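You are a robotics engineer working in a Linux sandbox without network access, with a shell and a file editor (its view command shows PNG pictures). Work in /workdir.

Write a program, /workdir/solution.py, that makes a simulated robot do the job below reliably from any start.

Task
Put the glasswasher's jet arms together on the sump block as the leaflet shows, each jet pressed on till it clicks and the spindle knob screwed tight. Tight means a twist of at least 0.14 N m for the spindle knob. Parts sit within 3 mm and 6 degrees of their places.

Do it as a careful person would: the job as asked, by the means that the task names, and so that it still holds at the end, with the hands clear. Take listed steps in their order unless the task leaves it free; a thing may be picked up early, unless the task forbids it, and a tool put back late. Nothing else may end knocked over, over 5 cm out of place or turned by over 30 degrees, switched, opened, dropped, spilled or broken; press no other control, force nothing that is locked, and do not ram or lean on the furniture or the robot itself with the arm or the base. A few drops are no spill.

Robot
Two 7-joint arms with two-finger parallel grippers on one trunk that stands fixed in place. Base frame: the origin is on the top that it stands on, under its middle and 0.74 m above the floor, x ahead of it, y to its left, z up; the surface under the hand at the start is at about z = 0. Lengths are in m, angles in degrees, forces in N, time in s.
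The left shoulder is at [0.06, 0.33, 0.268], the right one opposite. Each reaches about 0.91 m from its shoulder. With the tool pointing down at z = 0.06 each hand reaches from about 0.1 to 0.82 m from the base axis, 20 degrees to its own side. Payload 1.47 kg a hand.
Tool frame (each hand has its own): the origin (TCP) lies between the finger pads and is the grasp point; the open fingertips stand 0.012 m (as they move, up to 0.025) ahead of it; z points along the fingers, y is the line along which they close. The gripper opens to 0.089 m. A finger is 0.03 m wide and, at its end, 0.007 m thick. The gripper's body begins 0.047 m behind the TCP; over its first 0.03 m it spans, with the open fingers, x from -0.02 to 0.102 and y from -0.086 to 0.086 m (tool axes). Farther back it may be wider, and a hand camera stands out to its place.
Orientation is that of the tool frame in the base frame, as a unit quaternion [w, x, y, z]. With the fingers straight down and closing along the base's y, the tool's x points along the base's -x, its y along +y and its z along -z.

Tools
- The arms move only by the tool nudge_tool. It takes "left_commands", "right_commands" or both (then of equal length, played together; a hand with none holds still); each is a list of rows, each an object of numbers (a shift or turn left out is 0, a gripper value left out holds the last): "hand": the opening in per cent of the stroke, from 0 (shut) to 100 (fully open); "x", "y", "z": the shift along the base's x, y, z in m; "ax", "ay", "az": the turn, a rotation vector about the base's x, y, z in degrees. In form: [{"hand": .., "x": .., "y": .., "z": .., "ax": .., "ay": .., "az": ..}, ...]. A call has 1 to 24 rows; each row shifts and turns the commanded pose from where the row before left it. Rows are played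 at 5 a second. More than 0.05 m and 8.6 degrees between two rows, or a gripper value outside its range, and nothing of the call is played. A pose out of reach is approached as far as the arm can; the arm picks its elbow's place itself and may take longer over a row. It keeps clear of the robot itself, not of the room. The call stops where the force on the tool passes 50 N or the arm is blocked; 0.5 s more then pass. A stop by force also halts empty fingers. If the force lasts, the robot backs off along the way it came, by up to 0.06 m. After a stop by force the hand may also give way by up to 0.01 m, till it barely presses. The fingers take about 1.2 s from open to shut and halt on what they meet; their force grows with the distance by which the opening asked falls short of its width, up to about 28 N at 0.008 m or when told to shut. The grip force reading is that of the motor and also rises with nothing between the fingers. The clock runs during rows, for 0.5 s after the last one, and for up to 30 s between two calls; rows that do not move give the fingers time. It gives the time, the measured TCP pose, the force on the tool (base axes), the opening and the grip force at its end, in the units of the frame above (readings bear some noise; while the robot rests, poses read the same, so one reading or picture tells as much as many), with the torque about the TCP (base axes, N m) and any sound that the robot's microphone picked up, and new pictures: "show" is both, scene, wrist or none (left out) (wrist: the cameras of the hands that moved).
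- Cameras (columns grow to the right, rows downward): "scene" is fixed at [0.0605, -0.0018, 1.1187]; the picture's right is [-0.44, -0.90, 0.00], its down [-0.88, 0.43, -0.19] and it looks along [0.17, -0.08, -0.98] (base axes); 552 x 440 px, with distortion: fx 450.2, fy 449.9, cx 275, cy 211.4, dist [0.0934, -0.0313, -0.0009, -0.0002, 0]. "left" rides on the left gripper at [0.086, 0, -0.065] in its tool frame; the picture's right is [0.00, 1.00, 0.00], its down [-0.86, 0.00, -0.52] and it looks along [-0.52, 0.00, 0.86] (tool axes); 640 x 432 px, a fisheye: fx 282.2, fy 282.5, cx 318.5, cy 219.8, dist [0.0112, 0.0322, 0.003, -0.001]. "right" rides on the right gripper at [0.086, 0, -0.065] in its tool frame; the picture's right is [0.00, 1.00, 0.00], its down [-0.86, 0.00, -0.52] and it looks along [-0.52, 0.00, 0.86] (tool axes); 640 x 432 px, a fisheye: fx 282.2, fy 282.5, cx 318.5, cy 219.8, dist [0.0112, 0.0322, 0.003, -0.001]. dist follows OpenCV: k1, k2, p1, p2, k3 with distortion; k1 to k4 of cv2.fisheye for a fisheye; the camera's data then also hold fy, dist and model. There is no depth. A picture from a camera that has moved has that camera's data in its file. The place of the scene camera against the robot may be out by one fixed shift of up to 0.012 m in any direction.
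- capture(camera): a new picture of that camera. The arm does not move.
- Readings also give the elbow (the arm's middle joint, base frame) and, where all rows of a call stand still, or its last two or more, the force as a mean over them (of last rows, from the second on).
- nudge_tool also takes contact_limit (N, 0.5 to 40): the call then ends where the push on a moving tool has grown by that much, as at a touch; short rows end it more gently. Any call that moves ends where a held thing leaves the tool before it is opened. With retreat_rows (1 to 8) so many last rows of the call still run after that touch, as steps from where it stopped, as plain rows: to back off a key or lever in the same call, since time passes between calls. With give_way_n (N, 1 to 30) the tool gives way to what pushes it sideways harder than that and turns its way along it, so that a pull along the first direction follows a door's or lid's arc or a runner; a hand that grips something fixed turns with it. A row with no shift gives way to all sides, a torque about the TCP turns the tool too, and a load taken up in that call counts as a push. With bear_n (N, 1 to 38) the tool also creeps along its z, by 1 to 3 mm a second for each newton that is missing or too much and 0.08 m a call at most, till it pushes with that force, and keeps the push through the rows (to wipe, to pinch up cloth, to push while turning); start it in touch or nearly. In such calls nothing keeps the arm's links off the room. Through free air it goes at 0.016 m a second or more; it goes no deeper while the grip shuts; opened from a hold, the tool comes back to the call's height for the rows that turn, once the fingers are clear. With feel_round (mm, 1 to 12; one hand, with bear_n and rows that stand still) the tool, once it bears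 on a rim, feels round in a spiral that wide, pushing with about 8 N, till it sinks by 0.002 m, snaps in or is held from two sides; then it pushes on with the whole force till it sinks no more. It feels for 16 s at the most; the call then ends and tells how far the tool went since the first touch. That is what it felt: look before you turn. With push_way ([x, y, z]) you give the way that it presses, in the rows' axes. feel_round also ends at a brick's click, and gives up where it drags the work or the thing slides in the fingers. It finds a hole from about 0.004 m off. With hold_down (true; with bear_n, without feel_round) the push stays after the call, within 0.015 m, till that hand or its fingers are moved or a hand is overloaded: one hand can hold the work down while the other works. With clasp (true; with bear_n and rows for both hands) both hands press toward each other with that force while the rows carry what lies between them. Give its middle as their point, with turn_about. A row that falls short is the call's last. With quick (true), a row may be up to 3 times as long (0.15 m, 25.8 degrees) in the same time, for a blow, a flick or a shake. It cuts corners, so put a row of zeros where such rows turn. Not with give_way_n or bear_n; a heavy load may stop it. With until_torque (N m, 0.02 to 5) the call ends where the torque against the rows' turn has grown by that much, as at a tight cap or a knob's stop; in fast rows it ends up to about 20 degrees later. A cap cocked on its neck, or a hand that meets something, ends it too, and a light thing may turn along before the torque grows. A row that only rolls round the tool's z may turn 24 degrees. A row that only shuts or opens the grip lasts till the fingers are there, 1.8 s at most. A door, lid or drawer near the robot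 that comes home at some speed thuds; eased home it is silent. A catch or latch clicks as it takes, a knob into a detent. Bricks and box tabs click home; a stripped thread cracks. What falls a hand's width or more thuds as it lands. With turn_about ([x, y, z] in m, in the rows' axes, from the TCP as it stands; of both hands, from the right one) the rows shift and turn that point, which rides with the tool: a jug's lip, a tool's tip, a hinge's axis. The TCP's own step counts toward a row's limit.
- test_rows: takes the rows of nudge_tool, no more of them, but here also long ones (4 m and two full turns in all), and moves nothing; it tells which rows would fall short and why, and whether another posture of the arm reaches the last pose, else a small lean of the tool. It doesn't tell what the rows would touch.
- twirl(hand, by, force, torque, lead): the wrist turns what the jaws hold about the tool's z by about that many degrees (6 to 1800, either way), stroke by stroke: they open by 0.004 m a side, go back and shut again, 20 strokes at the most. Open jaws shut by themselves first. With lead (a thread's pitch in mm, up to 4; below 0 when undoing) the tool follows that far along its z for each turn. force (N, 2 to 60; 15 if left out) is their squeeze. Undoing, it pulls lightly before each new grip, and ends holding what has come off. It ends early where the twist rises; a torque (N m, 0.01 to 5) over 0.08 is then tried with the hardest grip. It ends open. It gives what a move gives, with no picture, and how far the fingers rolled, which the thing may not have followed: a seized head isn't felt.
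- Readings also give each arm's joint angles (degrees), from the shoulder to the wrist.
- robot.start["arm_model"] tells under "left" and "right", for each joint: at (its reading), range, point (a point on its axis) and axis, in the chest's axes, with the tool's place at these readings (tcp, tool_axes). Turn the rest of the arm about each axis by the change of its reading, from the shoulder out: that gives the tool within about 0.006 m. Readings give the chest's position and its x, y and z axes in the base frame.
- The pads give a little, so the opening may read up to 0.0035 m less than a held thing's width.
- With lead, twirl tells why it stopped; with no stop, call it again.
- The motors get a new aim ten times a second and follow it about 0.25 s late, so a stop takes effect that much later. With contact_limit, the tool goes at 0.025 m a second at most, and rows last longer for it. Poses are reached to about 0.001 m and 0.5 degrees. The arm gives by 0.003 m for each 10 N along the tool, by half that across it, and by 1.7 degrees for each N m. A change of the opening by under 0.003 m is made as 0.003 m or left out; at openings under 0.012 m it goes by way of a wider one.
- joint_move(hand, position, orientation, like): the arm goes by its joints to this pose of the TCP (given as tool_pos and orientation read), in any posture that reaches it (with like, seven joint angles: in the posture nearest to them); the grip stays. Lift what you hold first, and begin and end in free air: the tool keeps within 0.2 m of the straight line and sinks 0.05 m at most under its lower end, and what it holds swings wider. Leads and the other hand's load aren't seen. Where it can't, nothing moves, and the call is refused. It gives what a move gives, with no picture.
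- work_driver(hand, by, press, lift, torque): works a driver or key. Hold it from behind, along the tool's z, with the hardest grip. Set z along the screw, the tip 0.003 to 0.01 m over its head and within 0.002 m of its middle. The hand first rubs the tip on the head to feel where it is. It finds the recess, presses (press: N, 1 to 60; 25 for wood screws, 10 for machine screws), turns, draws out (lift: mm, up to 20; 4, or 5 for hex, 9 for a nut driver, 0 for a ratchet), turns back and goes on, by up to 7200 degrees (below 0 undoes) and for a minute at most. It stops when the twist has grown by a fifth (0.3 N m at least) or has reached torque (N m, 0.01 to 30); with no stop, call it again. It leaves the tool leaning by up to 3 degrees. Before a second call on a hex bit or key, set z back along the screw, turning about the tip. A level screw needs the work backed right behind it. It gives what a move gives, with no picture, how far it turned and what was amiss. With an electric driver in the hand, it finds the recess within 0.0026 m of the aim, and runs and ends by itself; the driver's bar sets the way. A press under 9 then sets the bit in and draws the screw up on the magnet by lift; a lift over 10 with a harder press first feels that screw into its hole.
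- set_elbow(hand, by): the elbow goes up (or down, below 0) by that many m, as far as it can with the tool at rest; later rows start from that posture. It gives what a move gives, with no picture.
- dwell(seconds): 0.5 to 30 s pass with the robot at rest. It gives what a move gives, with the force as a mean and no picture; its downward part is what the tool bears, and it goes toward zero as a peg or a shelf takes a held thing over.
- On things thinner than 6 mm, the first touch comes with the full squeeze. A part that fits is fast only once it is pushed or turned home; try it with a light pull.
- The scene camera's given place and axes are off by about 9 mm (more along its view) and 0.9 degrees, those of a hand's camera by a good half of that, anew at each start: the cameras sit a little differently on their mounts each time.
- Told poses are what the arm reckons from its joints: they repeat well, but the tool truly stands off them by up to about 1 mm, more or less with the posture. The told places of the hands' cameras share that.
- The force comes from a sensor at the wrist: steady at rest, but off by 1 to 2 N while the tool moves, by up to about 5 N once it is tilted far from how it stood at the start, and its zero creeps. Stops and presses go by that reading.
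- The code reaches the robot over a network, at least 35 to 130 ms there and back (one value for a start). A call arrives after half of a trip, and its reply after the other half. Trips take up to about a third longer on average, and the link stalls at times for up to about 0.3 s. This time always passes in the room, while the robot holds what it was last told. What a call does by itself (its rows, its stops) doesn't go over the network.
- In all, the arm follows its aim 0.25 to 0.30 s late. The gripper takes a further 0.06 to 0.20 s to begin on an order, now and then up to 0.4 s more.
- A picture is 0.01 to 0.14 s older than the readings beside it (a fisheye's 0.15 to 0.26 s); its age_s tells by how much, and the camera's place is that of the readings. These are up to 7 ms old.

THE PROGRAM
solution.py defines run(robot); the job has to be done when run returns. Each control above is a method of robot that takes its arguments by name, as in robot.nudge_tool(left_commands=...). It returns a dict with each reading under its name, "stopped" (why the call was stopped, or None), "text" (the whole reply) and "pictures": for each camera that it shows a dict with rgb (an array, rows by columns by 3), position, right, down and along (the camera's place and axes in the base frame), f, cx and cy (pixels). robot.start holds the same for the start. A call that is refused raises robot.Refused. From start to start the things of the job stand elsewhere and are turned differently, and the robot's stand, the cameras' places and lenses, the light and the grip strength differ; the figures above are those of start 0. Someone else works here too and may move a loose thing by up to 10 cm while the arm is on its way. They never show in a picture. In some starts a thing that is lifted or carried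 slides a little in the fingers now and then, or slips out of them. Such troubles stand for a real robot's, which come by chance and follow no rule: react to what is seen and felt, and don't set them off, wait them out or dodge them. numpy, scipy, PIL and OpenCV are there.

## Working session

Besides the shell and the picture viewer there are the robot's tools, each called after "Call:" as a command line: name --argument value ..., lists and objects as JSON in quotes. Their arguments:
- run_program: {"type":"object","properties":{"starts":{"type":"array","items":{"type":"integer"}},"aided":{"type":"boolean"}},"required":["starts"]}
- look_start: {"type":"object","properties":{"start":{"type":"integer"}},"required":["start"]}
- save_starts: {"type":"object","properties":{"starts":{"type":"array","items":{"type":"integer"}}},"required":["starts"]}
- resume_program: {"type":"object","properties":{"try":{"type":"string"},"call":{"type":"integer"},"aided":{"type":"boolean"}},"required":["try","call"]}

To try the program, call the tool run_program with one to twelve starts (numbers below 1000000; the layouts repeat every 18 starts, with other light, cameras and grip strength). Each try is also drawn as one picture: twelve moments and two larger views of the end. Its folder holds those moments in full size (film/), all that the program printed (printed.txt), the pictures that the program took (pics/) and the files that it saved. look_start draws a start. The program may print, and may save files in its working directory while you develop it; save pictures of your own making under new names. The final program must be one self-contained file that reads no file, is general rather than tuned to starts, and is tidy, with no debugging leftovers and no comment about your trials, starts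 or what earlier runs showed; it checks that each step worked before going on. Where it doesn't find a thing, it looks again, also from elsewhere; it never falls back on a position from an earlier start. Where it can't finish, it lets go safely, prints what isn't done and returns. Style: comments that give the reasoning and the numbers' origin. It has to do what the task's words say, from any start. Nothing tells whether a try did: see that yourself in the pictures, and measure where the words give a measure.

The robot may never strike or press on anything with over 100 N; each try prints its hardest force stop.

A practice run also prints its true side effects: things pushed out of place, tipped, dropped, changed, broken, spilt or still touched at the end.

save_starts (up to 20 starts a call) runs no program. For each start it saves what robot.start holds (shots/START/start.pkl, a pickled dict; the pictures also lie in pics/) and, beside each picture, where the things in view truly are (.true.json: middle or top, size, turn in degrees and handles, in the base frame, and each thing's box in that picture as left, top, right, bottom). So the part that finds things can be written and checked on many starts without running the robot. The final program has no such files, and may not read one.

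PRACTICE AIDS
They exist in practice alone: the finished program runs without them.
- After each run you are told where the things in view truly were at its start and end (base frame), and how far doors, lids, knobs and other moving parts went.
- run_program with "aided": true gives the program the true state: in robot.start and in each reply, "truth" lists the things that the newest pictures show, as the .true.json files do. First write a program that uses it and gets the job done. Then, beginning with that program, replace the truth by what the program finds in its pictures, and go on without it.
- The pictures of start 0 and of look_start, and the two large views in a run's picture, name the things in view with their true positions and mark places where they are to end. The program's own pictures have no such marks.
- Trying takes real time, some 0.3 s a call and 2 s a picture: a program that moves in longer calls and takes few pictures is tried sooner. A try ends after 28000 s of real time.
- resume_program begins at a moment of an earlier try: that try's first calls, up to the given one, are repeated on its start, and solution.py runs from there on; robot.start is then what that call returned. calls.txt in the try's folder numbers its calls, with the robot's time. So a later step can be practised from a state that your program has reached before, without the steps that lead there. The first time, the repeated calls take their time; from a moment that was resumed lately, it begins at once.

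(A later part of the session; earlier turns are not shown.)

Call:
run_program --starts '[224,225,226,227,228,229,230,231,232,237]'

```text
start 224: the program ran to its end; ended at 1236 s after 859 calls; force stops 0; side effects: none; picture: runs/073_start224/film.png
truly, at the start (base frame, m): filter middle [0.39, -0.383, 0.025], turned 60.0 degrees; overflow pipe middle [0.304, -0.361, 0.026], turned -154.0 degrees; slip ring middle [0.259, 0.234, 0.005], turned 123.0 degrees; slip ring middle [0.355, 0.115, 0.005], turned 8.0 degrees; wash arm middle [0.559, 0.322, 0.014], turned 28.0 degrees; spacer middle [0.117, -0.407, 0.011], turned 76.0 degrees; rinse arm middle [0.352, 0.289, 0.011], turned -90.0 degrees; blue jet middle [0.182, -0.321, 0.009], turned -144.0 degrees; blue jet middle [0.183, -0.133, 0.009], turned 40.0 degrees; blue jet middle [0.041, -0.079, 0.009], turned -115.0 degrees; blue jet middle [0.427, -0.118, 0.009], turned -81.0 degrees; blue jet middle [0.284, 0.345, 0.009], turned 106.0 degrees; blue jet middle [0.344, -0.007, 0.009], turned -152.0 degrees; red jet middle [0.289, -0.413, 0.009], turned 94.0 degrees; red jet middle [0.318, -0.317, 0.009], turned 24.0 degrees; spindle knob middle [0.286, -0.488, 0.008], turned 26.0 degrees
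truly, at the end (base frame, m): filter middle [0.344, -0.217, 0.033], turned 141.0 degrees; overflow pipe middle [0.333, -0.08, 0.034], turned 173.0 degrees; slip ring middle [0.338, -0.149, 0.136], turned 64.0 degrees; wash arm middle [0.338, -0.149, 0.089], turned -85.0 degrees; spacer middle [0.339, -0.148, 0.106], turned 139.0 degrees; rinse arm middle [0.339, -0.149, 0.128], turned 4.0 degrees; blue jet middle [0.328, -0.029, 0.104], turned -163.0 degrees; blue jet middle [0.331, -0.065, 0.104], turned -35.0 degrees; blue jet middle [0.345, -0.233, 0.104], turned -138.0 degrees; blue jet middle [0.342, -0.197, 0.104], turned -33.0 degrees; blue jet middle [0.348, -0.268, 0.104], turned 21.0 degrees; blue jet middle [0.334, -0.101, 0.104], turned -112.0 degrees; red jet middle [0.438, -0.142, 0.14], turned 118.0 degrees; red jet middle [0.239, -0.155, 0.14], turned 127.0 degrees; spindle knob middle [0.338, -0.148, 0.149], turned 94.0 degrees
Trouble: the blue jet is no longer between the fingers.
The jet arms are put together.

start 225: the program ran to its end; ended at 914 s after 694 calls; force stops 0; side effects: none; picture: runs/073_start225/film.png
truly, at the start (base frame, m): filter middle [0.115, -0.121, 0.025], turned -20.0 degrees; overflow pipe middle [0.45, -0.294, 0.026], turned -34.0 degrees; slip ring middle [0.236, 0.33, 0.005], turned 90.0 degrees; slip ring middle [0.579, 0.12, 0.005], turned 122.0 degrees; wash arm middle [0.405, 0.267, 0.014], turned -90.0 degrees; spacer middle [0.349, -0.463, 0.011], turned 75.0 degrees; rinse arm middle [0.328, 0.246, 0.011], turned -79.0 degrees; blue jet middle [0.46, -0.129, 0.009], turned 2.0 degrees; blue jet middle [0.471, -0.18, 0.009], turned 110.0 degrees; blue jet middle [0.229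, 0.091, 0.009], turned -160.0 degrees; blue jet middle [0.461, 0.326, 0.009], turned 19.0 degrees; blue jet middle [0.296, 0.01, 0.009], turned 63.0 degrees; blue jet middle [0.202, -0.145, 0.009], turned -146.0 degrees; red jet middle [0.187, -0.425, 0.009], turned 179.0 degrees; red jet middle [0.279, -0.333, 0.009], turned 157.0 degrees; spindle knob middle [0.285, -0.409, 0.008], turned -100.0 degrees
truly, at the end (base frame, m): filter middle [0.326, -0.236, 0.033], turned -151.0 degrees; overflow pipe middle [0.325, -0.099, 0.034], turned -104.0 degrees; slip ring middle [0.325, -0.167, 0.136], turned 11.0 degrees; wash arm middle [0.325, -0.168, 0.089], turned -90.0 degrees; spacer middle [0.325, -0.168, 0.106], turned 127.0 degrees; rinse arm middle [0.325, -0.167, 0.128], turned 0.0 degrees; blue jet middle [0.326, -0.12, 0.104], turned 50.0 degrees; blue jet middle [0.325, -0.252, 0.104], turned 151.0 degrees; blue jet middle [0.325, -0.288, 0.104], turned -142.0 degrees; blue jet middle [0.326, -0.084, 0.104], turned -65.0 degrees; blue jet middle [0.325, -0.216, 0.104], turned 20.0 degrees; blue jet middle [0.326, -0.048, 0.104], turned -165.0 degrees; red jet middle [0.225, -0.167, 0.14], turned -142.0 degrees; red jet middle [0.425, -0.168, 0.14], turned -120.0 degrees; spindle knob middle [0.325, -0.167, 0.149], turned -50.0 degrees
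The jet arms are put together.

start 226: the program ran to its end; ended at 1371 s after 942 calls; force stops 0; side effects: none; picture: runs/073_start226/film.png
truly, at the start (base frame, m): filter middle [0.246, -0.439, 0.025], turned -92.0 degrees; overflow pipe middle [0.387, -0.375, 0.026], turned -2.0 degrees; slip ring middle [0.132, 0.019, 0.005], turned -93.0 degrees; slip ring middle [0.11, 0.222, 0.005], turned 21.0 degrees; wash arm middle [0.414, 0.336, 0.014], turned -86.0 degrees; spacer middle [0.18, -0.561, 0.011], turned -82.0 degrees; rinse arm middle [0.226, 0.294, 0.011], turned -92.0 degrees; blue jet middle [0.32, 0.031, 0.009], turned 112.0 degrees; blue jet middle [0.346, 0.155, 0.009], turned -26.0 degrees; blue jet middle [0.327, -0.242, 0.009], turned -24.0 degrees; blue jet middle [0.22, 0.021, 0.009], turned 86.0 degrees; blue jet middle [0.061, -0.167, 0.009], turned 66.0 degrees; blue jet middle [0.352, -0.062, 0.009], turned 5.0 degrees; red jet middle [0.115, -0.125, 0.009], turned -140.0 degrees; red jet middle [0.233, -0.516, 0.009], turned 107.0 degrees; spindle knob middle [0.169, -0.444, 0.008], turned 127.0 degrees
truly, at the end (base frame, m): filter middle [0.225, -0.235, 0.033], turned -102.0 degrees; overflow pipe middle [0.225, -0.1, 0.034], turned -51.0 degrees; slip ring middle [0.225, -0.168, 0.136], turned 23.0 degrees; wash arm middle [0.225, -0.167, 0.089], turned -90.0 degrees; spacer middle [0.225, -0.167, 0.106], turned -30.0 degrees; rinse arm middle [0.225, -0.167, 0.128], turned -179.0 degrees; blue jet middle [0.225, -0.083, 0.104], turned 108.0 degrees; blue jet middle [0.225, -0.119, 0.104], turned -159.0 degrees; blue jet middle [0.225, -0.047, 0.104], turned 36.0 degrees; blue jet middle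 [0.226, -0.287, 0.104], turned 72.0 degrees; blue jet middle [0.225, -0.251, 0.104], turned 96.0 degrees; blue jet middle [0.225, -0.215, 0.104], turned 47.0 degrees; red jet middle [0.325, -0.166, 0.14], turned 66.0 degrees; red jet middle [0.125, -0.169, 0.14], turned 158.0 degrees; spindle knob middle [0.225, -0.167, 0.149], turned -143.0 degrees
Trouble: the blue jet cannot be brought to its seat.
Trouble: the blue jet cannot be brought to its seat.
The jet arms are put together.

start 227: the program ran to its end; ended at 1047 s after 797 calls; force stops 0; side effects: none; picture: runs/073_start227/film.png
truly, at the start (base frame, m): filter middle [0.33, -0.358, 0.025], turned -146.0 degrees; overflow pipe middle [0.204, -0.067, 0.026], turned 55.0 degrees; slip ring middle [0.279, 0.08, 0.005], turned 136.0 degrees; slip ring middle [0.46, 0.351, 0.005], turned -114.0 degrees; wash arm middle [0.394, 0.273, 0.014], turned -89.0 degrees; spacer middle [0.154, -0.388, 0.011], turned 96.0 degrees; rinse arm middle [0.335, 0.257, 0.011], turned -90.0 degrees; blue jet middle [0.383, 0.007, 0.009], turned 0.0 degrees; blue jet middle [0.523, 0.147, 0.009], turned -172.0 degrees; blue jet middle [0.237, -0.317, 0.009], turned -1.0 degrees; blue jet middle [0.169, 0.302, 0.009], turned -99.0 degrees; blue jet middle [0.167, -0.223, 0.009], turned 48.0 degrees; blue jet middle [0.182, 0.218, 0.009], turned 64.0 degrees; red jet middle [0.275, -0.569, 0.009], turned -152.0 degrees; red jet middle [0.346, -0.429, 0.009], turned 0.0 degrees; spindle knob middle [0.291, -0.479, 0.008], turned 47.0 degrees
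truly, at the end (base frame, m): filter middle [0.325, -0.236, 0.033], turned -77.0 degrees; overflow pipe middle [0.326, -0.1, 0.034], turned -65.0 degrees; slip ring middle [0.325, -0.168, 0.136], turned -123.0 degrees; wash arm middle [0.325, -0.168, 0.089], turned -90.0 degrees; spacer middle [0.325, -0.167, 0.106], turned 158.0 degrees; rinse arm middle [0.325, -0.168, 0.128], turned -1.0 degrees; blue jet middle [0.324, -0.216, 0.104], turned 11.0 degrees; blue jet middle [0.324, -0.252, 0.104], turned 116.0 degrees; blue jet middle [0.325, -0.12, 0.104], turned -68.0 degrees; blue jet middle [0.324, -0.288, 0.104], turned -170.0 degrees; blue jet middle [0.325, -0.048, 0.104], turned 108.0 degrees; blue jet middle [0.325, -0.084, 0.104], turned 155.0 degrees; red jet middle [0.225, -0.166, 0.14], turned -123.0 degrees; red jet middle [0.425, -0.169, 0.14], turned 17.0 degrees; spindle knob middle [0.325, -0.168, 0.149], turned 110.0 degrees
Trouble: the fingers did not close on the red jet as they should.
The jet arms are put together.

start 228: the program ran to its end; ended at 1176 s after 849 calls; force stops 0; side effects: none; picture: runs/073_start228/film.png
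truly, at the start (base frame, m): filter middle [0.378, -0.339, 0.025], turned -173.0 degrees; overflow pipe middle [0.23, -0.439, 0.026], turned -180.0 degrees; slip ring middle [0.163, 0.138, 0.005], turned 97.0 degrees; slip ring middle [0.244, 0.124, 0.005], turned -125.0 degrees; wash arm middle [0.397, 0.236, 0.014], turned -87.0 degrees; spacer middle [0.433, -0.45, 0.011], turned -131.0 degrees; rinse arm middle [0.32, 0.302, 0.011], turned -84.0 degrees; blue jet middle [0.205, -0.112, 0.009], turned -106.0 degrees; blue jet middle [0.149, -0.026, 0.009], turned 178.0 degrees; blue jet middle [0.408, -0.014, 0.009], turned 162.0 degrees; blue jet middle [0.209, 0.027, 0.009], turned 19.0 degrees; blue jet middle [0.459, 0.384, 0.009], turned 113.0 degrees; blue jet middle [0.437, -0.205, 0.009], turned 0.0 degrees; red jet middle [0.157, -0.135, 0.009], turned -60.0 degrees; red jet middle [0.236, -0.172, 0.009], turned -47.0 degrees; spindle knob middle [0.156, -0.277, 0.008], turned 70.0 degrees
truly, at the end (base frame, m): filter middle [0.324, -0.236, 0.033], turned -109.0 degrees; overflow pipe middle [0.324, -0.1, 0.034], turned -101.0 degrees; slip ring middle [0.324, -0.167, 0.136], turned 31.0 degrees; wash arm middle [0.325, -0.168, 0.089], turned -91.0 degrees; spacer middle [0.325, -0.168, 0.106], turned -85.0 degrees; rinse arm middle [0.324, -0.167, 0.128], turned -1.0 degrees; blue jet middle [0.327, -0.048, 0.104], turned -126.0 degrees; blue jet middle [0.324, -0.252, 0.104], turned -164.0 degrees; blue jet middle [0.326, -0.12, 0.104], turned -153.0 degrees; blue jet middle [0.324, -0.288, 0.104], turned 35.0 degrees; blue jet middle [0.326, -0.084, 0.104], turned 12.0 degrees; blue jet middle [0.325, -0.216, 0.104], turned 120.0 degrees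; red jet middle [0.224, -0.166, 0.14], turned -121.0 degrees; red jet middle [0.424, -0.169, 0.14], turned 29.0 degrees; spindle knob middle [0.325, -0.167, 0.149], turned -6.0 degrees
Trouble: the wash arm is no longer between the fingers.
Trouble: the fingers did not close on the red jet as they should.
Trouble: the spindle knob has slid in the fingers.
The jet arms are put together.

start 229: the program ran to its end; ended at 938 s after 751 calls; force stops 0; side effects: none; picture: runs/073_start229/film.png
truly, at the start (base frame, m): filter middle [0.376, -0.566, 0.025], turned -16.0 degrees; overflow pipe middle [0.381, -0.645, 0.026], turned -24.0 degrees; slip ring middle [0.179, -0.122, 0.005], turned -157.0 degrees; slip ring middle [0.245, -0.091, 0.005], turned 36.0 degrees; wash arm middle [0.473, 0.183, 0.014], turned 73.0 degrees; spacer middle [0.307, -0.623, 0.011], turned -100.0 degrees; rinse arm middle [0.243, 0.081, 0.011], turned 82.0 degrees; blue jet middle [0.304, -0.038, 0.009], turned 171.0 degrees; blue jet middle [0.346, -0.134, 0.009], turned 53.0 degrees; blue jet middle [0.397, -0.327, 0.009], turned -149.0 degrees; blue jet middle [0.154, -0.296, 0.009], turned 111.0 degrees; blue jet middle [0.368, 0.137, 0.009], turned 161.0 degrees; blue jet middle [0.326, 0.042, 0.009], turned 134.0 degrees; red jet middle [0.247, -0.166, 0.009], turned 141.0 degrees; red jet middle [0.2, -0.479, 0.009], turned -100.0 degrees; spindle knob middle [0.103, -0.455, 0.008], turned -95.0 degrees
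truly, at the end (base frame, m): filter middle [0.275, -0.385, 0.033], turned 87.0 degrees; overflow pipe middle [0.276, -0.25, 0.034], turned -44.0 degrees; slip ring middle [0.179, -0.122, 0.005], turned -157.0 degrees; wash arm middle [0.275, -0.318, 0.089], turned 92.0 degrees; spacer middle [0.275, -0.318, 0.106], turned -47.0 degrees; rinse arm middle [0.275, -0.317, 0.128], turned 1.0 degrees; blue jet middle [0.277, -0.402, 0.104], turned 32.0 degrees; blue jet middle [0.272, -0.234, 0.104], turned 115.0 degrees; blue jet middle [0.276, -0.366, 0.104], turned 123.0 degrees; blue jet middle [0.271, -0.198, 0.104], turned -100.0 degrees; blue jet middle [0.279, -0.438, 0.104], turned 14.0 degrees; blue jet middle [0.273, -0.27, 0.104], turned 171.0 degrees; red jet middle [0.375, -0.316, 0.14], turned 27.0 degrees; red jet middle [0.2, -0.479, 0.009], turned -100.0 degrees; spindle knob middle [0.15, 0.12, 0.008], turned 8.0 degrees; sump block middle [0.275, -0.318, 0.078], turned -90.0 degrees
Trouble: no hand reaches the seat.
Trouble: no hand reaches the seat.
Trouble: no hand reaches the seat.
Trouble: no hand reaches the seat.
Trouble: no hand reaches the seat.
Trouble: no hand reaches the seat.
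Not done: fit the red jet, fit the slip ring, fit the spindle knob, square the wash arm, square the rinse arm.

start 230: the program ran to its end; ended at 1087 s after 770 calls; force stops 0; side effects: none; picture: runs/073_start230/film.png
truly, at the start (base frame, m): filter middle [0.364, -0.46, 0.025], turned -147.0 degrees; overflow pipe middle [0.421, -0.168, 0.026], turned 153.0 degrees; slip ring middle [0.296, 0.141, 0.005], turned 54.0 degrees; slip ring middle [0.294, -0.022, 0.005], turned -89.0 degrees; wash arm middle [0.476, 0.311, 0.014], turned 114.0 degrees; spacer middle [0.252, -0.35, 0.011], turned -120.0 degrees; rinse arm middle [0.205, 0.278, 0.011], turned -85.0 degrees; blue jet middle [0.122, -0.146, 0.009], turned -5.0 degrees; blue jet middle [0.409, 0.001, 0.009], turned 179.0 degrees; blue jet middle [0.427, -0.262, 0.009], turned 17.0 degrees; blue jet middle [0.412, 0.148, 0.009], turned 78.0 degrees; blue jet middle [0.212, -0.255, 0.009], turned 72.0 degrees; blue jet middle [0.442, 0.069, 0.009], turned 67.0 degrees; red jet middle [0.287, -0.544, 0.009], turned -62.0 degrees; red jet middle [0.231, -0.063, 0.009], turned 99.0 degrees; spindle knob middle [0.39, -0.323, 0.008], turned 33.0 degrees
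truly, at the end (base frame, m): filter middle [0.324, -0.235, 0.033], turned -65.0 degrees; overflow pipe middle [0.325, -0.1, 0.034], turned 73.0 degrees; slip ring middle [0.325, -0.167, 0.136], turned -5.0 degrees; wash arm middle [0.325, -0.168, 0.089], turned 90.0 degrees; spacer middle [0.324, -0.167, 0.106], turned -60.0 degrees; rinse arm middle [0.325, -0.168, 0.128], turned 1.0 degrees; blue jet middle [0.325, -0.288, 0.104], turned 18.0 degrees; blue jet middle [0.325, -0.216, 0.104], turned -132.0 degrees; blue jet middle [0.325, -0.12, 0.104], turned 85.0 degrees; blue jet middle [0.325, -0.084, 0.104], turned 20.0 degrees; blue jet middle [0.325, -0.048, 0.104], turned -80.0 degrees; blue jet middle [0.325, -0.252, 0.104], turned 107.0 degrees; red jet middle [0.425, -0.166, 0.14], turned -22.0 degrees; red jet middle [0.225, -0.169, 0.14], turned -63.0 degrees; spindle knob middle [0.325, -0.168, 0.149], turned 127.0 degrees
Trouble: the fingers did not close on the spacer as they should.
The jet arms are put together.

start 231: the program ran to its end; ended at 1167 s after 851 calls; force stops 0; side effects: none; picture: runs/073_start231/film.png
truly, at the start (base frame, m): filter middle [0.131, -0.135, 0.025], turned -115.0 degrees; overflow pipe middle [0.323, -0.37, 0.026], turned -48.0 degrees; slip ring middle [0.306, 0.042, 0.005], turned 174.0 degrees; slip ring middle [0.292, 0.121, 0.005], turned 78.0 degrees; wash arm middle [0.441, 0.308, 0.014], turned -71.0 degrees; spacer middle [0.171, -0.288, 0.011], turned 92.0 degrees; rinse arm middle [0.148, 0.085, 0.011], turned -76.0 degrees; blue jet middle [0.253, 0.192, 0.009], turned -42.0 degrees; blue jet middle [0.247, 0.015, 0.009], turned -69.0 degrees; blue jet middle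 [0.309, -0.023, 0.009], turned 144.0 degrees; blue jet middle [0.359, 0.058, 0.009], turned 96.0 degrees; blue jet middle [0.411, 0.092, 0.009], turned -23.0 degrees; blue jet middle [0.158, -0.207, 0.009], turned 20.0 degrees; red jet middle [0.373, -0.203, 0.009], turned -102.0 degrees; red jet middle [0.215, -0.344, 0.009], turned 63.0 degrees; spindle knob middle [0.293, -0.532, 0.008], turned -102.0 degrees
truly, at the end (base frame, m): filter middle [0.275, -0.235, 0.033], turned 155.0 degrees; overflow pipe middle [0.276, -0.1, 0.034], turned -99.0 degrees; slip ring middle [0.275, -0.168, 0.136], turned 22.0 degrees; wash arm middle [0.275, -0.168, 0.089], turned -90.0 degrees; spacer middle [0.275, -0.168, 0.106], turned -60.0 degrees; rinse arm middle [0.275, -0.168, 0.128], turned 180.0 degrees; blue jet middle [0.275, -0.288, 0.104], turned -21.0 degrees; blue jet middle [0.275, -0.252, 0.104], turned -87.0 degrees; blue jet middle [0.275, -0.084, 0.104], turned 126.0 degrees; blue jet middle [0.275, -0.216, 0.104], turned 135.0 degrees; blue jet middle [0.275, -0.12, 0.104], turned -56.0 degrees; blue jet middle [0.275, -0.048, 0.104], turned 53.0 degrees; red jet middle [0.175, -0.167, 0.14], turned -118.0 degrees; red jet middle [0.375, -0.169, 0.14], turned 31.0 degrees; spindle knob middle [0.275, -0.167, 0.149], turned -28.0 degrees
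Trouble: the blue jet has slid in the fingers.
The jet arms are put together.

start 232: the program ran to its end; ended at 1094 s after 791 calls; force stops 0; side effects: none; picture: runs/073_start232/film.png
truly, at the start (base frame, m): filter middle [0.144, -0.171, 0.025], turned 159.0 degrees; overflow pipe middle [0.21, -0.157, 0.026], turned -165.0 degrees; slip ring middle [0.16, -0.014, 0.005], turned -129.0 degrees; slip ring middle [0.286, 0.3, 0.005], turned -109.0 degrees; wash arm middle [0.422, 0.17, 0.014], turned 94.0 degrees; spacer middle [0.33, -0.329, 0.011], turned 150.0 degrees; rinse arm middle [0.105, 0.192, 0.011], turned -31.0 degrees; blue jet middle [0.432, -0.266, 0.009], turned 6.0 degrees; blue jet middle [0.162, 0.057, 0.009], turned 9.0 degrees; blue jet middle [0.456, -0.199, 0.009], turned 166.0 degrees; blue jet middle [0.372, -0.015, 0.009], turned 16.0 degrees; blue jet middle [0.433, -0.066, 0.009], turned -10.0 degrees; blue jet middle [0.156, -0.067, 0.009], turned -5.0 degrees; red jet middle [0.193, -0.443, 0.009], turned -150.0 degrees; red jet middle [0.346, -0.376, 0.009], turned 50.0 degrees; spindle knob middle [0.341, -0.504, 0.008], turned 97.0 degrees
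truly, at the end (base frame, m): filter middle [0.324, -0.235, 0.033], turned 49.0 degrees; overflow pipe middle [0.325, -0.1, 0.034], turned 116.0 degrees; slip ring middle [0.325, -0.167, 0.136], turned -113.0 degrees; wash arm middle [0.325, -0.168, 0.089], turned 90.0 degrees; spacer middle [0.325, -0.168, 0.106], turned -95.0 degrees; rinse arm middle [0.324, -0.168, 0.128], turned -1.0 degrees; blue jet middle [0.325, -0.084, 0.104], turned 86.0 degrees; blue jet middle [0.325, -0.288, 0.104], turned 20.0 degrees; blue jet middle [0.325, -0.252, 0.104], turned -153.0 degrees; blue jet middle [0.325, -0.216, 0.104], turned 66.0 degrees; blue jet middle [0.325, -0.12, 0.104], turned 39.0 degrees; blue jet middle [0.325, -0.048, 0.104], turned -55.0 degrees; red jet middle [0.224, -0.167, 0.14], turned -111.0 degrees; red jet middle [0.424, -0.169, 0.14], turned 75.0 degrees; spindle knob middle [0.325, -0.168, 0.149], turned 167.0 degrees
Trouble: the fingers met something beside the wash arm.
Trouble: the blue jet is no longer between the fingers.
The jet arms are put together.

start 237: the program ran to its end; ended at 948 s after 714 calls; force stops 0; side effects: none; picture: runs/073_start237/film.png
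truly, at the start (base frame, m): filter middle [0.273, -0.347, 0.025], turned 36.0 degrees; overflow pipe middle [0.426, -0.184, 0.026], turned 178.0 degrees; slip ring middle [0.289, 0.123, 0.005], turned 45.0 degrees; slip ring middle [0.259, 0.248, 0.005], turned -16.0 degrees; wash arm middle [0.47, 0.264, 0.014], turned -115.0 degrees; spacer middle [0.396, -0.359, 0.011], turned 140.0 degrees; rinse arm middle [0.351, 0.246, 0.011], turned -91.0 degrees; blue jet middle [0.378, 0.048, 0.009], turned -155.0 degrees; blue jet middle [0.128, -0.006, 0.009], turned -165.0 degrees; blue jet middle [0.165, -0.138, 0.009], turned -117.0 degrees; blue jet middle [0.218, -0.249, 0.009], turned -29.0 degrees; blue jet middle [0.106, 0.14, 0.009], turned 26.0 degrees; blue jet middle [0.219, -0.009, 0.009], turned 75.0 degrees; red jet middle [0.122, -0.064, 0.009], turned -109.0 degrees; red jet middle [0.343, -0.415, 0.009], turned 112.0 degrees; spindle knob middle [0.291, -0.532, 0.008], turned -66.0 degrees
truly, at the end (base frame, m): filter middle [0.325, -0.235, 0.033], turned -4.0 degrees; overflow pipe middle [0.325, -0.1, 0.034], turned 98.0 degrees; slip ring middle [0.325, -0.168, 0.136], turned -77.0 degrees; wash arm middle [0.325, -0.168, 0.089], turned 90.0 degrees; spacer middle [0.325, -0.168, 0.106], turned 173.0 degrees; rinse arm middle [0.325, -0.168, 0.128], turned -1.0 degrees; blue jet middle [0.325, -0.216, 0.104], turned -115.0 degrees; blue jet middle [0.325, -0.084, 0.104], turned -175.0 degrees; blue jet middle [0.326, -0.288, 0.104], turned -83.0 degrees; blue jet middle [0.324, -0.048, 0.104], turned -164.0 degrees; blue jet middle [0.325, -0.12, 0.104], turned 157.0 degrees; blue jet middle [0.325, -0.252, 0.104], turned 105.0 degrees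; red jet middle [0.225, -0.167, 0.14], turned 171.0 degrees; red jet middle [0.425, -0.169, 0.14], turned 130.0 degrees; spindle knob middle [0.325, -0.168, 0.149], turned 5.0 degrees
Trouble: the fingers did not close on the blue jet as they should.
The jet arms are put together.
```

```bash
cd /workdir; cmp solution.py dev/final_v6.py && echo same; cat runs/073_start229/printed.txt; ls runs/073_start229; wc -l runs/073_start229/calls.txt; grep -n "no hand reaches" -B30 -A10 solution.py | head -150
```

```text
same
Trouble: no hand reaches the seat.
Trouble: no hand reaches the seat.
Trouble: no hand reaches the seat.
Trouble: no hand reaches the seat.
Trouble: no hand reaches the seat.
Trouble: no hand reaches the seat.
Not done: fit the red jet, fit the slip ring, fit the spindle knob, square the wash arm, square the rinse arm.
calls.txt
film
film.png
pics
printed.txt
solution.py
751 runs/073_start229/calls.txt
2075-
2076-    def set_down(self, hand, lean, holds):
2077-        """Leaves the load where one of the `holds` can take it, or else where this hand can."""
2078-        way = self.go_over(way for takers in (holds, [(hand, 0)]) if takers
2079-                           for way in self.scene.ways_to_set_down(hand, lean, takers))
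2080-        if not way:
2081-            raise Trouble(f"there is no free place for the {hand.load.kind.name}")
2082-        # A load that has slid may hang lower than it is thought to.
2083-        hand.move(way.back(0.025), way.rot)
2084-        hand.move(way.pos + 0.018 * UP)
2085-        hand.lower(0.020, 3, step=0.002)
2086-        part = settled(self.let_go(hand))
2087-        self.scene.loose.append(part)
2088-        self.scene.stopovers.append(part.pos)
2089-        self.rise(hand)
2090-
2091-    def follow(self, plans, holds):
2092-        """Follows the first plan that the robot accepts; gives the hand if that keeps the part."""
2093-        for part, ways, landing in plans:
2094-            way = self.go_over(ways)
2095-            if way:
2096-                if self.pick(part, way) and landing is not None:
2097-                    self.set_down(way.hand, landing, holds)
2098-                return way.hand if way.hand.load else None
2099-        raise Trouble("no hand can take the part")
2100-
2101-    def fetch(self, step):
2102-        """Takes a part for this step in such a way that it can be fitted; gives the hand."""
2103-        holds = self.scene.holds_for(step)
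2104-        if not holds or not self.scene.parts(step.kind):
2105:            raise Trouble(f"no {step.kind.name} is to be seen" if holds else "no hand reaches the seat")
2106-        # A part that has landed upside down has to be turned three times.
2107-        for _ in range(8):
2108-            hand = self.follow(self.scene.plans_to_fetch(step, holds), holds)
2109-            if hand:
2110-                return hand
2111-        raise Trouble(f"the {step.kind.name} does not come to stand where a hand can take it")
2112-
2113-    # -- fitting
2114-
2115-    def pose_for(self, hand, step, pos, yaw=None):
--
2148-        scene = self.scene
2149-        self.check_block(self.check_load(hand, hand.look()))
2150-        self.bring(hand, step, vec(scene.seat(step).pos[:2], step.entry + 0.02))
2151-        block, worth = self.measure_block(self.check_load(hand, hand.look()))
2152-        if worth > 0.25:
2153-            scene.block = block
2154-        self.bring(hand, step, vec(scene.seat(step).pos[:2], step.entry + 0.005))
2155-        self.sink(hand, step.level)
2156-
2157-    def slip_on_spindle(self, hand, step):
2158-        scene, is_arm = self.scene, isinstance(step.kind, JetArm)
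2159-        # The load would hide the spindle, so it is first held ahead of it or, if long, beside it.
2160-        self.bring_near(hand, step, vec(scene.block.pos[:2], step.entry + 0.02),
2161-                        [(0.02, 0)] * (not is_arm) + [(0.02, 0.035), (0.02, -0.035)])
2162-        block, worth = self.measure_block(self.check_load(hand, hand.look()), spindle_edges, 0.004)
2163-        if worth < 0.4:
2164-            raise Trouble("the spindle is not where it was")
2165-        scene.block, yaw = block, hand.held().yaw
2166-        if is_arm:
2167-            yaw += wrap(scene.seat(step).yaw - yaw, 180)
2168-        self.bring(hand, step, vec(block.pos[:2], step.entry + 0.005), yaw)
2169-        self.sink(hand, step.release)
2170-        # The part has half a millimetre of play, so it tells the spindle's place better than a look.
2171-        scene.block.pos = hand.held().pos * (1, 1, 0)
2172-
2173-    def tighten(self, step):
2174-        """Screws the knob down from the start of its thread."""
2175-        scene = self.scene
2176-        way = self.go_over(scene.ways_to_twirl(step))
2177-        if not way:
2178:            raise Trouble("no hand reaches the spindle knob")
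2179-        hand, halfway = way.hand, (step.level + step.release) / 2
2180-        hand.move(way.back(0.06), way.rot)
2181-        view = hand.look()
2182-        if fit_thing([view], standing(KNOB, vec(scene.block.pos[:2], halfway)),
2183-                     (0.001, 0.001, 0.003, 0, 0, 0), ((2, 0.007, 0.001),))[1] < 0.35:
2184-            scene.done.remove(step)
2185-            raise Trouble("the spindle knob is not on the spindle")
2186-        # The block stands loose, and feeling for the spindle may have turned it by a degree or two.
2187-        # So that the arms are squared to it as it is now, all the looks before this count as one.
2188-        scene.yaws = [scene.block.yaw]
--
2232-        """Puts a jet over its nipple and presses as hard as the grip bears."""
2233-        view = self.check_load(hand, hand.look())
2234-        self.check_block(view)
2235-        self.measure_arm(step.arm, view, 15)
2236-        # Across the arm a picture is exact; along it, it may miss by as much as the socket allows.
2237-        for along in (0, 0.0015, -0.0015):
2238-            foot = self.find_nipple(hand, step) + along * self.scene.seat(step).rot[:, 0]
2239-            self.bring(hand, step, foot + 0.020 * UP)
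2240-            self.bring(hand, step, foot + 0.009 * UP)
2241-            depth = hand.held().pos[2] - step.release
2242-            # At about 24 N the jet would slide between the pads.
2243-            snapped, sunk = hand.press_home(depth + 0.002, 16)
2244-            if snapped:
2245-                self.scene.clicked.append(step)
2246-                return
2247-            # Over the nipple it ends within 2 mm of its seat and on top of it 5 mm or more, unless
2248-            # it has tipped off the nipple's rim.
2249-            tipped = self.has_tipped(hand)
2250-            if abs(depth - sunk) < 0.003 and not tipped:
2251-                return
2252-            hand.move(vec(hand.aim[0][:2], hand.aim[0][2] + sunk + 0.011))
2253-            if tipped:
2254-                raise Trouble(f"the {step.kind.name} has tipped in the fingers")
2255-        raise Trouble(f"the {step.kind.name} does not go over its nipple")
2256-
2257-    def tamp(self, step):
2258-        """Presses a jet that sits on its nipple home with the shut fingertips."""
2259-        scene = self.scene
2260-        way = self.go_over(scene.ways_to_tamp(step))
2261-        if not way:
2262:            raise Trouble(f"no hand reaches the {step.kind.name}")
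2263-        hand, planned = way.hand, scene.seat(step)
2264-        self.measure_arm(step.arm, hand.look(), 15)
2265-        over = way.pos + (step.level - step.release + 0.008) * UP
2266-        for _ in range(3):
2267-            hand.move(over + 0.02 * UP + scene.seat(step).pos - planned.pos, way.rot)
2268-            view = hand.look()
2269-            jet, worth = fit_thing([view], scene.seat(step), (0.002, 0.002, 0.001, 0, 0, 0),
2270-                                   ((0, 0.004, 0.001), (1, 0.004, 0.001)))
2271-            # A bare nipple and the arm's end have much the same edges as a jet, but not its colour.
2272-            if worth < 0.35 or not has_colour(view, jet):
--
2307-        hand = self.fetch(step)
2308-        try:
2309-            self.put_on(hand, step)
2310-        except HeldUp:
2311-            scene.barred.add((step, hand, hand.lean))
2312-            raise
2313-        self.let_go(hand)
2314-        hand.try_move(hand.aim[0] + 0.06 * way_out(hand.rot))
2315-        # What counts for a jet is its click, and the knob is looked at when it is tightened.
2316-        seated = step.arm or step.kind is KNOB or self.shows_seated(hand.look(), step)
2317-        self.rise(hand)
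2318-        if not (seated or self.shows_seated(hand.look(), step)):
2319-            raise Trouble(f"the {step.kind.name} has not stayed on its seat")
2320-        scene.done.append(step)
2321-
2322-    def fit(self, step):
2323-        if step not in self.scene.done:
2324-            self.place(step)
2325-        if step.kind is KNOB:
2326-            self.tighten(step)
2327-        elif step.arm and step not in self.scene.clicked:
2328-            self.tamp(step)
2329-
2330-    def square(self, step):
```

View /workdir/runs/073_start229/film.png

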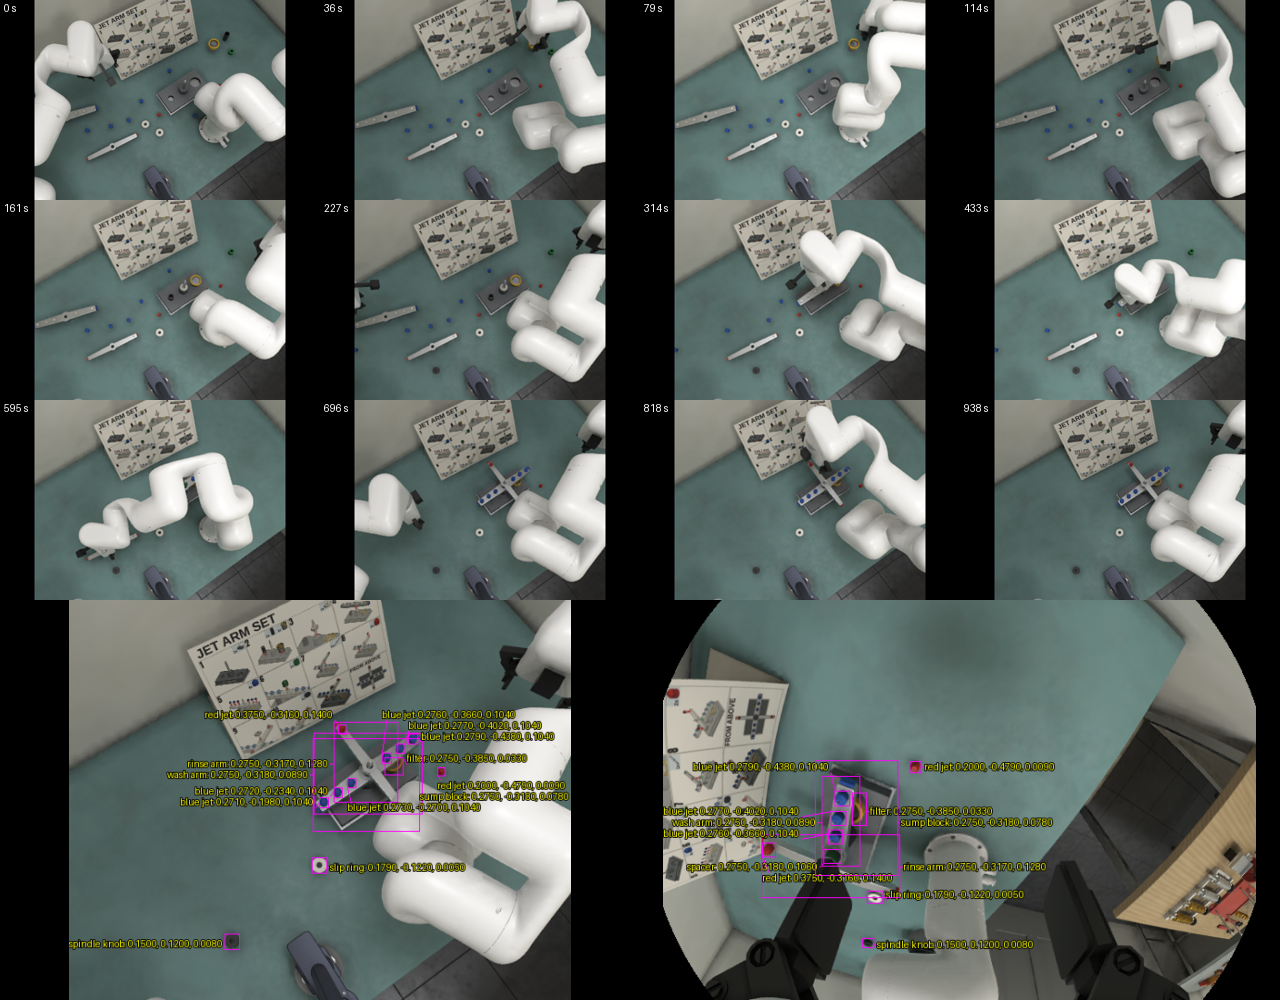

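```bash
cd /workdir; for d in runs/*; do s=${d##*start}; if [ $((s % 18)) -eq 13 ]; then echo "$d: $(tail -1 $d/printed.txt) ($(grep -c Trouble $d/printed.txt))"; fi; done; ls src dev; wc -l src/*; grep -n "def holds_for" -B3 -A60 solution.py
```

```text
runs/006_start31:  (0)
runs/014_start49:  (0)
runs/015_start49:  (2)
runs/024_start67:  (0)
runs/025_start67:  (0)
runs/030_start85:  (0)
runs/032_start103:  (0)
runs/036_start121:  (0)
runs/054_start121:  (0)
runs/055_start121:  (0)
runs/056_start157: The jet arms are put together. (0)
runs/061_start175:  (0)
runs/062_start193: The jet arms are put together. (4)
runs/073_start229: Not done: fit the red jet, fit the slip ring, fit the spindle knob, square the wash arm, square the rinse arm. (6)
dev:
_blob.py
_stop.py
arms.py
ba.pkl
ba.py
base.py
blob.py
block_track.py
bt200.txt
bt201.txt
build.sh
cam.py
case.sh
dr.sh
drops.py
e1.py
e2.py
e3.py
e4.py
ed.py
end.py
ends062.png
final_looks.py
final_looks2.py
final_v1.py
final_v2.py
final_v3.py
final_v4.py
final_v5.py
final_v6.py
fing.py
fl_187.pkl
fl_188.pkl
fl_189.pkl
fl_190.pkl
fl_191.pkl
fl_192.pkl
fl_193.pkl
fl_194.pkl
fl_195.pkl
fl_196.pkl
fl_197.pkl
fl_198.pkl
fl_199.pkl
fl_200.pkl
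fl_201.pkl
fl_202.pkl
fl_203.pkl
fl_204.pkl
fl_a.txt
fl_b.txt
fs_062_start187.pkl
fs_062_start188.pkl
fs_062_start189.pkl
fs_062_start190.pkl
fs_062_start191.pkl
fs_062_start192.pkl
fs_062_start193.pkl
fs_062_start194.pkl
fs_062_start195.pkl
fs_062_start196.pkl
fs_064_start197.pkl
fs_064_start198.pkl
fs_064_start199.pkl
fs_064_start200.pkl
fs_064_start201.pkl
fs_064_start202.pkl
fs_064_start203.pkl
fs_064_start204.pkl
fs_069_start215.pkl
fs_069_start216.pkl
fs_069_start217.pkl
fs_069_start218.pkl
fs_069_start219.pkl
fs_069_start220.pkl
fs_069_start221.pkl
fs_069_start222.pkl
fs_069_start223.pkl
fs_070_start219.pkl
hovers.py
kin.py
last_dev_build.py
lg.sh
lib.py
loads.py
met.py
met2.py
met3.py
mounts.pkl
odd.pkl
peek.py
peek_text.py
peek_truth.py
presses.py
replay.py
s189.png
s196.png
s197.png
s219.png
seg.sh
slides.py
st.py
t.py
t_again.py
t_arm.py
t_base.py
t_base2.py
t_black.py
t_black2.py
t_c.py
t_c2.py
t_c3.py
t_c9a.py
t_c9b.py
t_c9c.py
t_c9d.py
t_c9e.py
t_c9f.py
t_c9g.py
t_drops.py
t_dry.py
t_ends.py
t_ends2.py
t_ends3.py
t_ends4.py
t_fa.py
t_face.py
t_h158.py
t_map.py
t_n158.py
t_nat.py
t_nip.py
t_nip2.py
t_nip3.py
t_nip4.py
t_nip5.py
t_nip6.py
t_nip7.py
t_plan.py
t_prop.py
t_riv.py
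t_riv2.py
t_seated.py
t_slide.py
t_sq.py
t_survey.py
t_sv.py
t_tamp.py
t_tilt.py
t_tmp.py
t_top.py
t_top10.py
t_top2.py
t_top3.py
t_top4.py
t_top5.py
t_top6.py
t_top7.py
t_top8.py
t_top9.py
t_yaw.py
te_a.txt
te_b.txt
tr.sh
tw1.py
tw2.py
tw3.py
wrap.py
wrap2.py
x1.py
x10.py
x11.py
x12.py
x13.py
x14.py
x15.py
x16.py
x17.py
x18.py
x19.py
x2.py
x3.py
x4.py
x5.py
x6.py
x7.py
x8.py
x9.py

src:
a_geometry.py
b_kit.py
c_gripper.py
d_view.py
e_shapes.py
f_find.py
g_hand.py
h_room.py
i_scene.py
j_job.py
    69 src/a_geometry.py
   158 src/b_kit.py
    46 src/c_gripper.py
   219 src/d_view.py
   166 src/e_shapes.py
   419 src/f_find.py
   203 src/g_hand.py
   271 src/h_room.py
   303 src/i_scene.py
   541 src/j_job.py
  2395 total
1782-        return approaches(hand, poses, 2 * step.kind.radius + 0.011,
1783-                          self.obstacles(hand, step=step.arm))
1784-
1785:    def holds_for(self, step):
1786-        """The hands and leans with which a step's part could be fitted."""
1787-        refused = {hand for barred, hand, _ in self.barred if barred is step}
1788-        for hands, leans in product(([hand for hand in self.hands if hand not in refused], self.hands),
1789-                                    (FITTING_LEANS, LEANS[:7])):
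1790-            holds = [(hand, lean) for lean in leans for hand in hands
1791-                     if (step, hand, lean) not in self.barred
1792-                     and any(self.ways_to_seat(step, hand, load_of(step.kind, lean)))]
1793-            if holds:
1794-                break
1795-        return holds
1796-
1797-    def ways_to_tamp(self, step):
1798-        """Ways down onto a jet's top. Flat fingertips keep it straight, so lean counts the most."""
1799-        for lean, hand in product(LEANS[:9], self.handiest(self.seat(step).pos)):
1800-            yield from self.ways_to_seat(step, hand, under_fingertips(step.kind, lean))
1801-
1802-    def ways_to_twirl(self, step):
1803-        for hand in self.handiest(self.block.pos):
1804-            yield from self.ways_to_seat(step, hand, load_of(step.kind, 0))
1805-
1806-    def ways_to_straddle(self, step):
1807-        """Ways down with a finger on either side of a mounted arm's end, where it ought to be."""
1808-        kind, hub, yaw = step.kind, self.seat(step).pos, self.block.yaw + step.yaw
1809-        along = kind.reach - 0.03
1810-        off = along * math.radians(abs(self.turned[step]))
1811-        opening = min(kind.width_at(along) + 2 * (off + 0.01), STROKE)
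1812-        ends = [standing(kind, hub + along * heading(way), way) for way in (yaw, yaw + 180)]
1813-        for hand, end, lean in sorted(product(self.hands, ends, FITTING_LEANS),
1814-                                      key=lambda entry: strain(entry[0], entry[1].pos, entry[2])):
1815-            # With the camera facing the hub, the picture shows the whole arm and the block.
1816-            poses = [(*grip_pose(end, end.yaw + 180, lean), 0), (*grip_pose(end, end.yaw, lean), 5)]
1817-            yield from approaches(hand, poses, opening, self.obstacles(hand, step=step))
1818-
1819-    def ways_to_set_down(self, hand, lean, holds):
1820-        """Ways to free places where the load can be righted or taken with one of the `holds`."""
1821-        load, kind, obstacles = hand.load, hand.load.kind, self.obstacles(hand)
1822-        low = obstacles[obstacles[:, 2] < 0.2]
1823-        places = np.mgrid[0.12:0.6:0.03, -0.6:0.6:0.03, 0:1].reshape(3, -1).T
1824-        room = np.array([(np.hypot(*(low[:, :2] - place[:2]).T) - low[:, 3]).min() for place in places])
1825-        # The jet arms will sweep 0.14 m round the spindle; a hand needs 5 cm more to come down.
1826-        room = np.minimum(room, np.linalg.norm(places - self.block.pos, axis=1) - 0.15)
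1827-        effort = strain(hand, places) + np.min([strain(taker, places, lean) for taker, lean in holds], 0)
1828-        # Where the robot has refused the next grip, the part must not come back to the same place.
1829-        effort += sum(0.3 * (np.linalg.norm(places - used, axis=1) < 0.07) for used in self.stopovers)
1830-        for index in np.argsort(0.2 * effort - np.minimum(room, 0.08))[:60]:
1831-            place = places[index]
1832-            if room[index] < kind.radius + 0.015 or covers(self.leaflet, place):
1833-                continue
1834-            poses = [(*landing_pose(load, hand.width, place, yaw, lean), 0) for yaw in range(0, 360, 15)]
1835-            for way in approaches(hand, poses, hand.width + 0.011, obstacles, 0.006):
1836-                part = settled(Thing(kind, place, way.rot @ load.rot))
1837-                onward = ((ways for _, ways, _ in self.plans_to_right(part)) if part.fallen
1838-                          else (self.ways_to_pick(part, *hold) for hold in holds))
1839-                if clearance(obstacles, way.pos, way.rot, load_box(load)) > 0.02 and any(map(any, onward)):
1840-                    yield way
1841-                    break
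1842-
1843-    def in_the_way(self, step):
1844-        """Loose parts that no hand could come down on once this step's arm is on the spindle."""
1845-        seat = self.seat(step)
```

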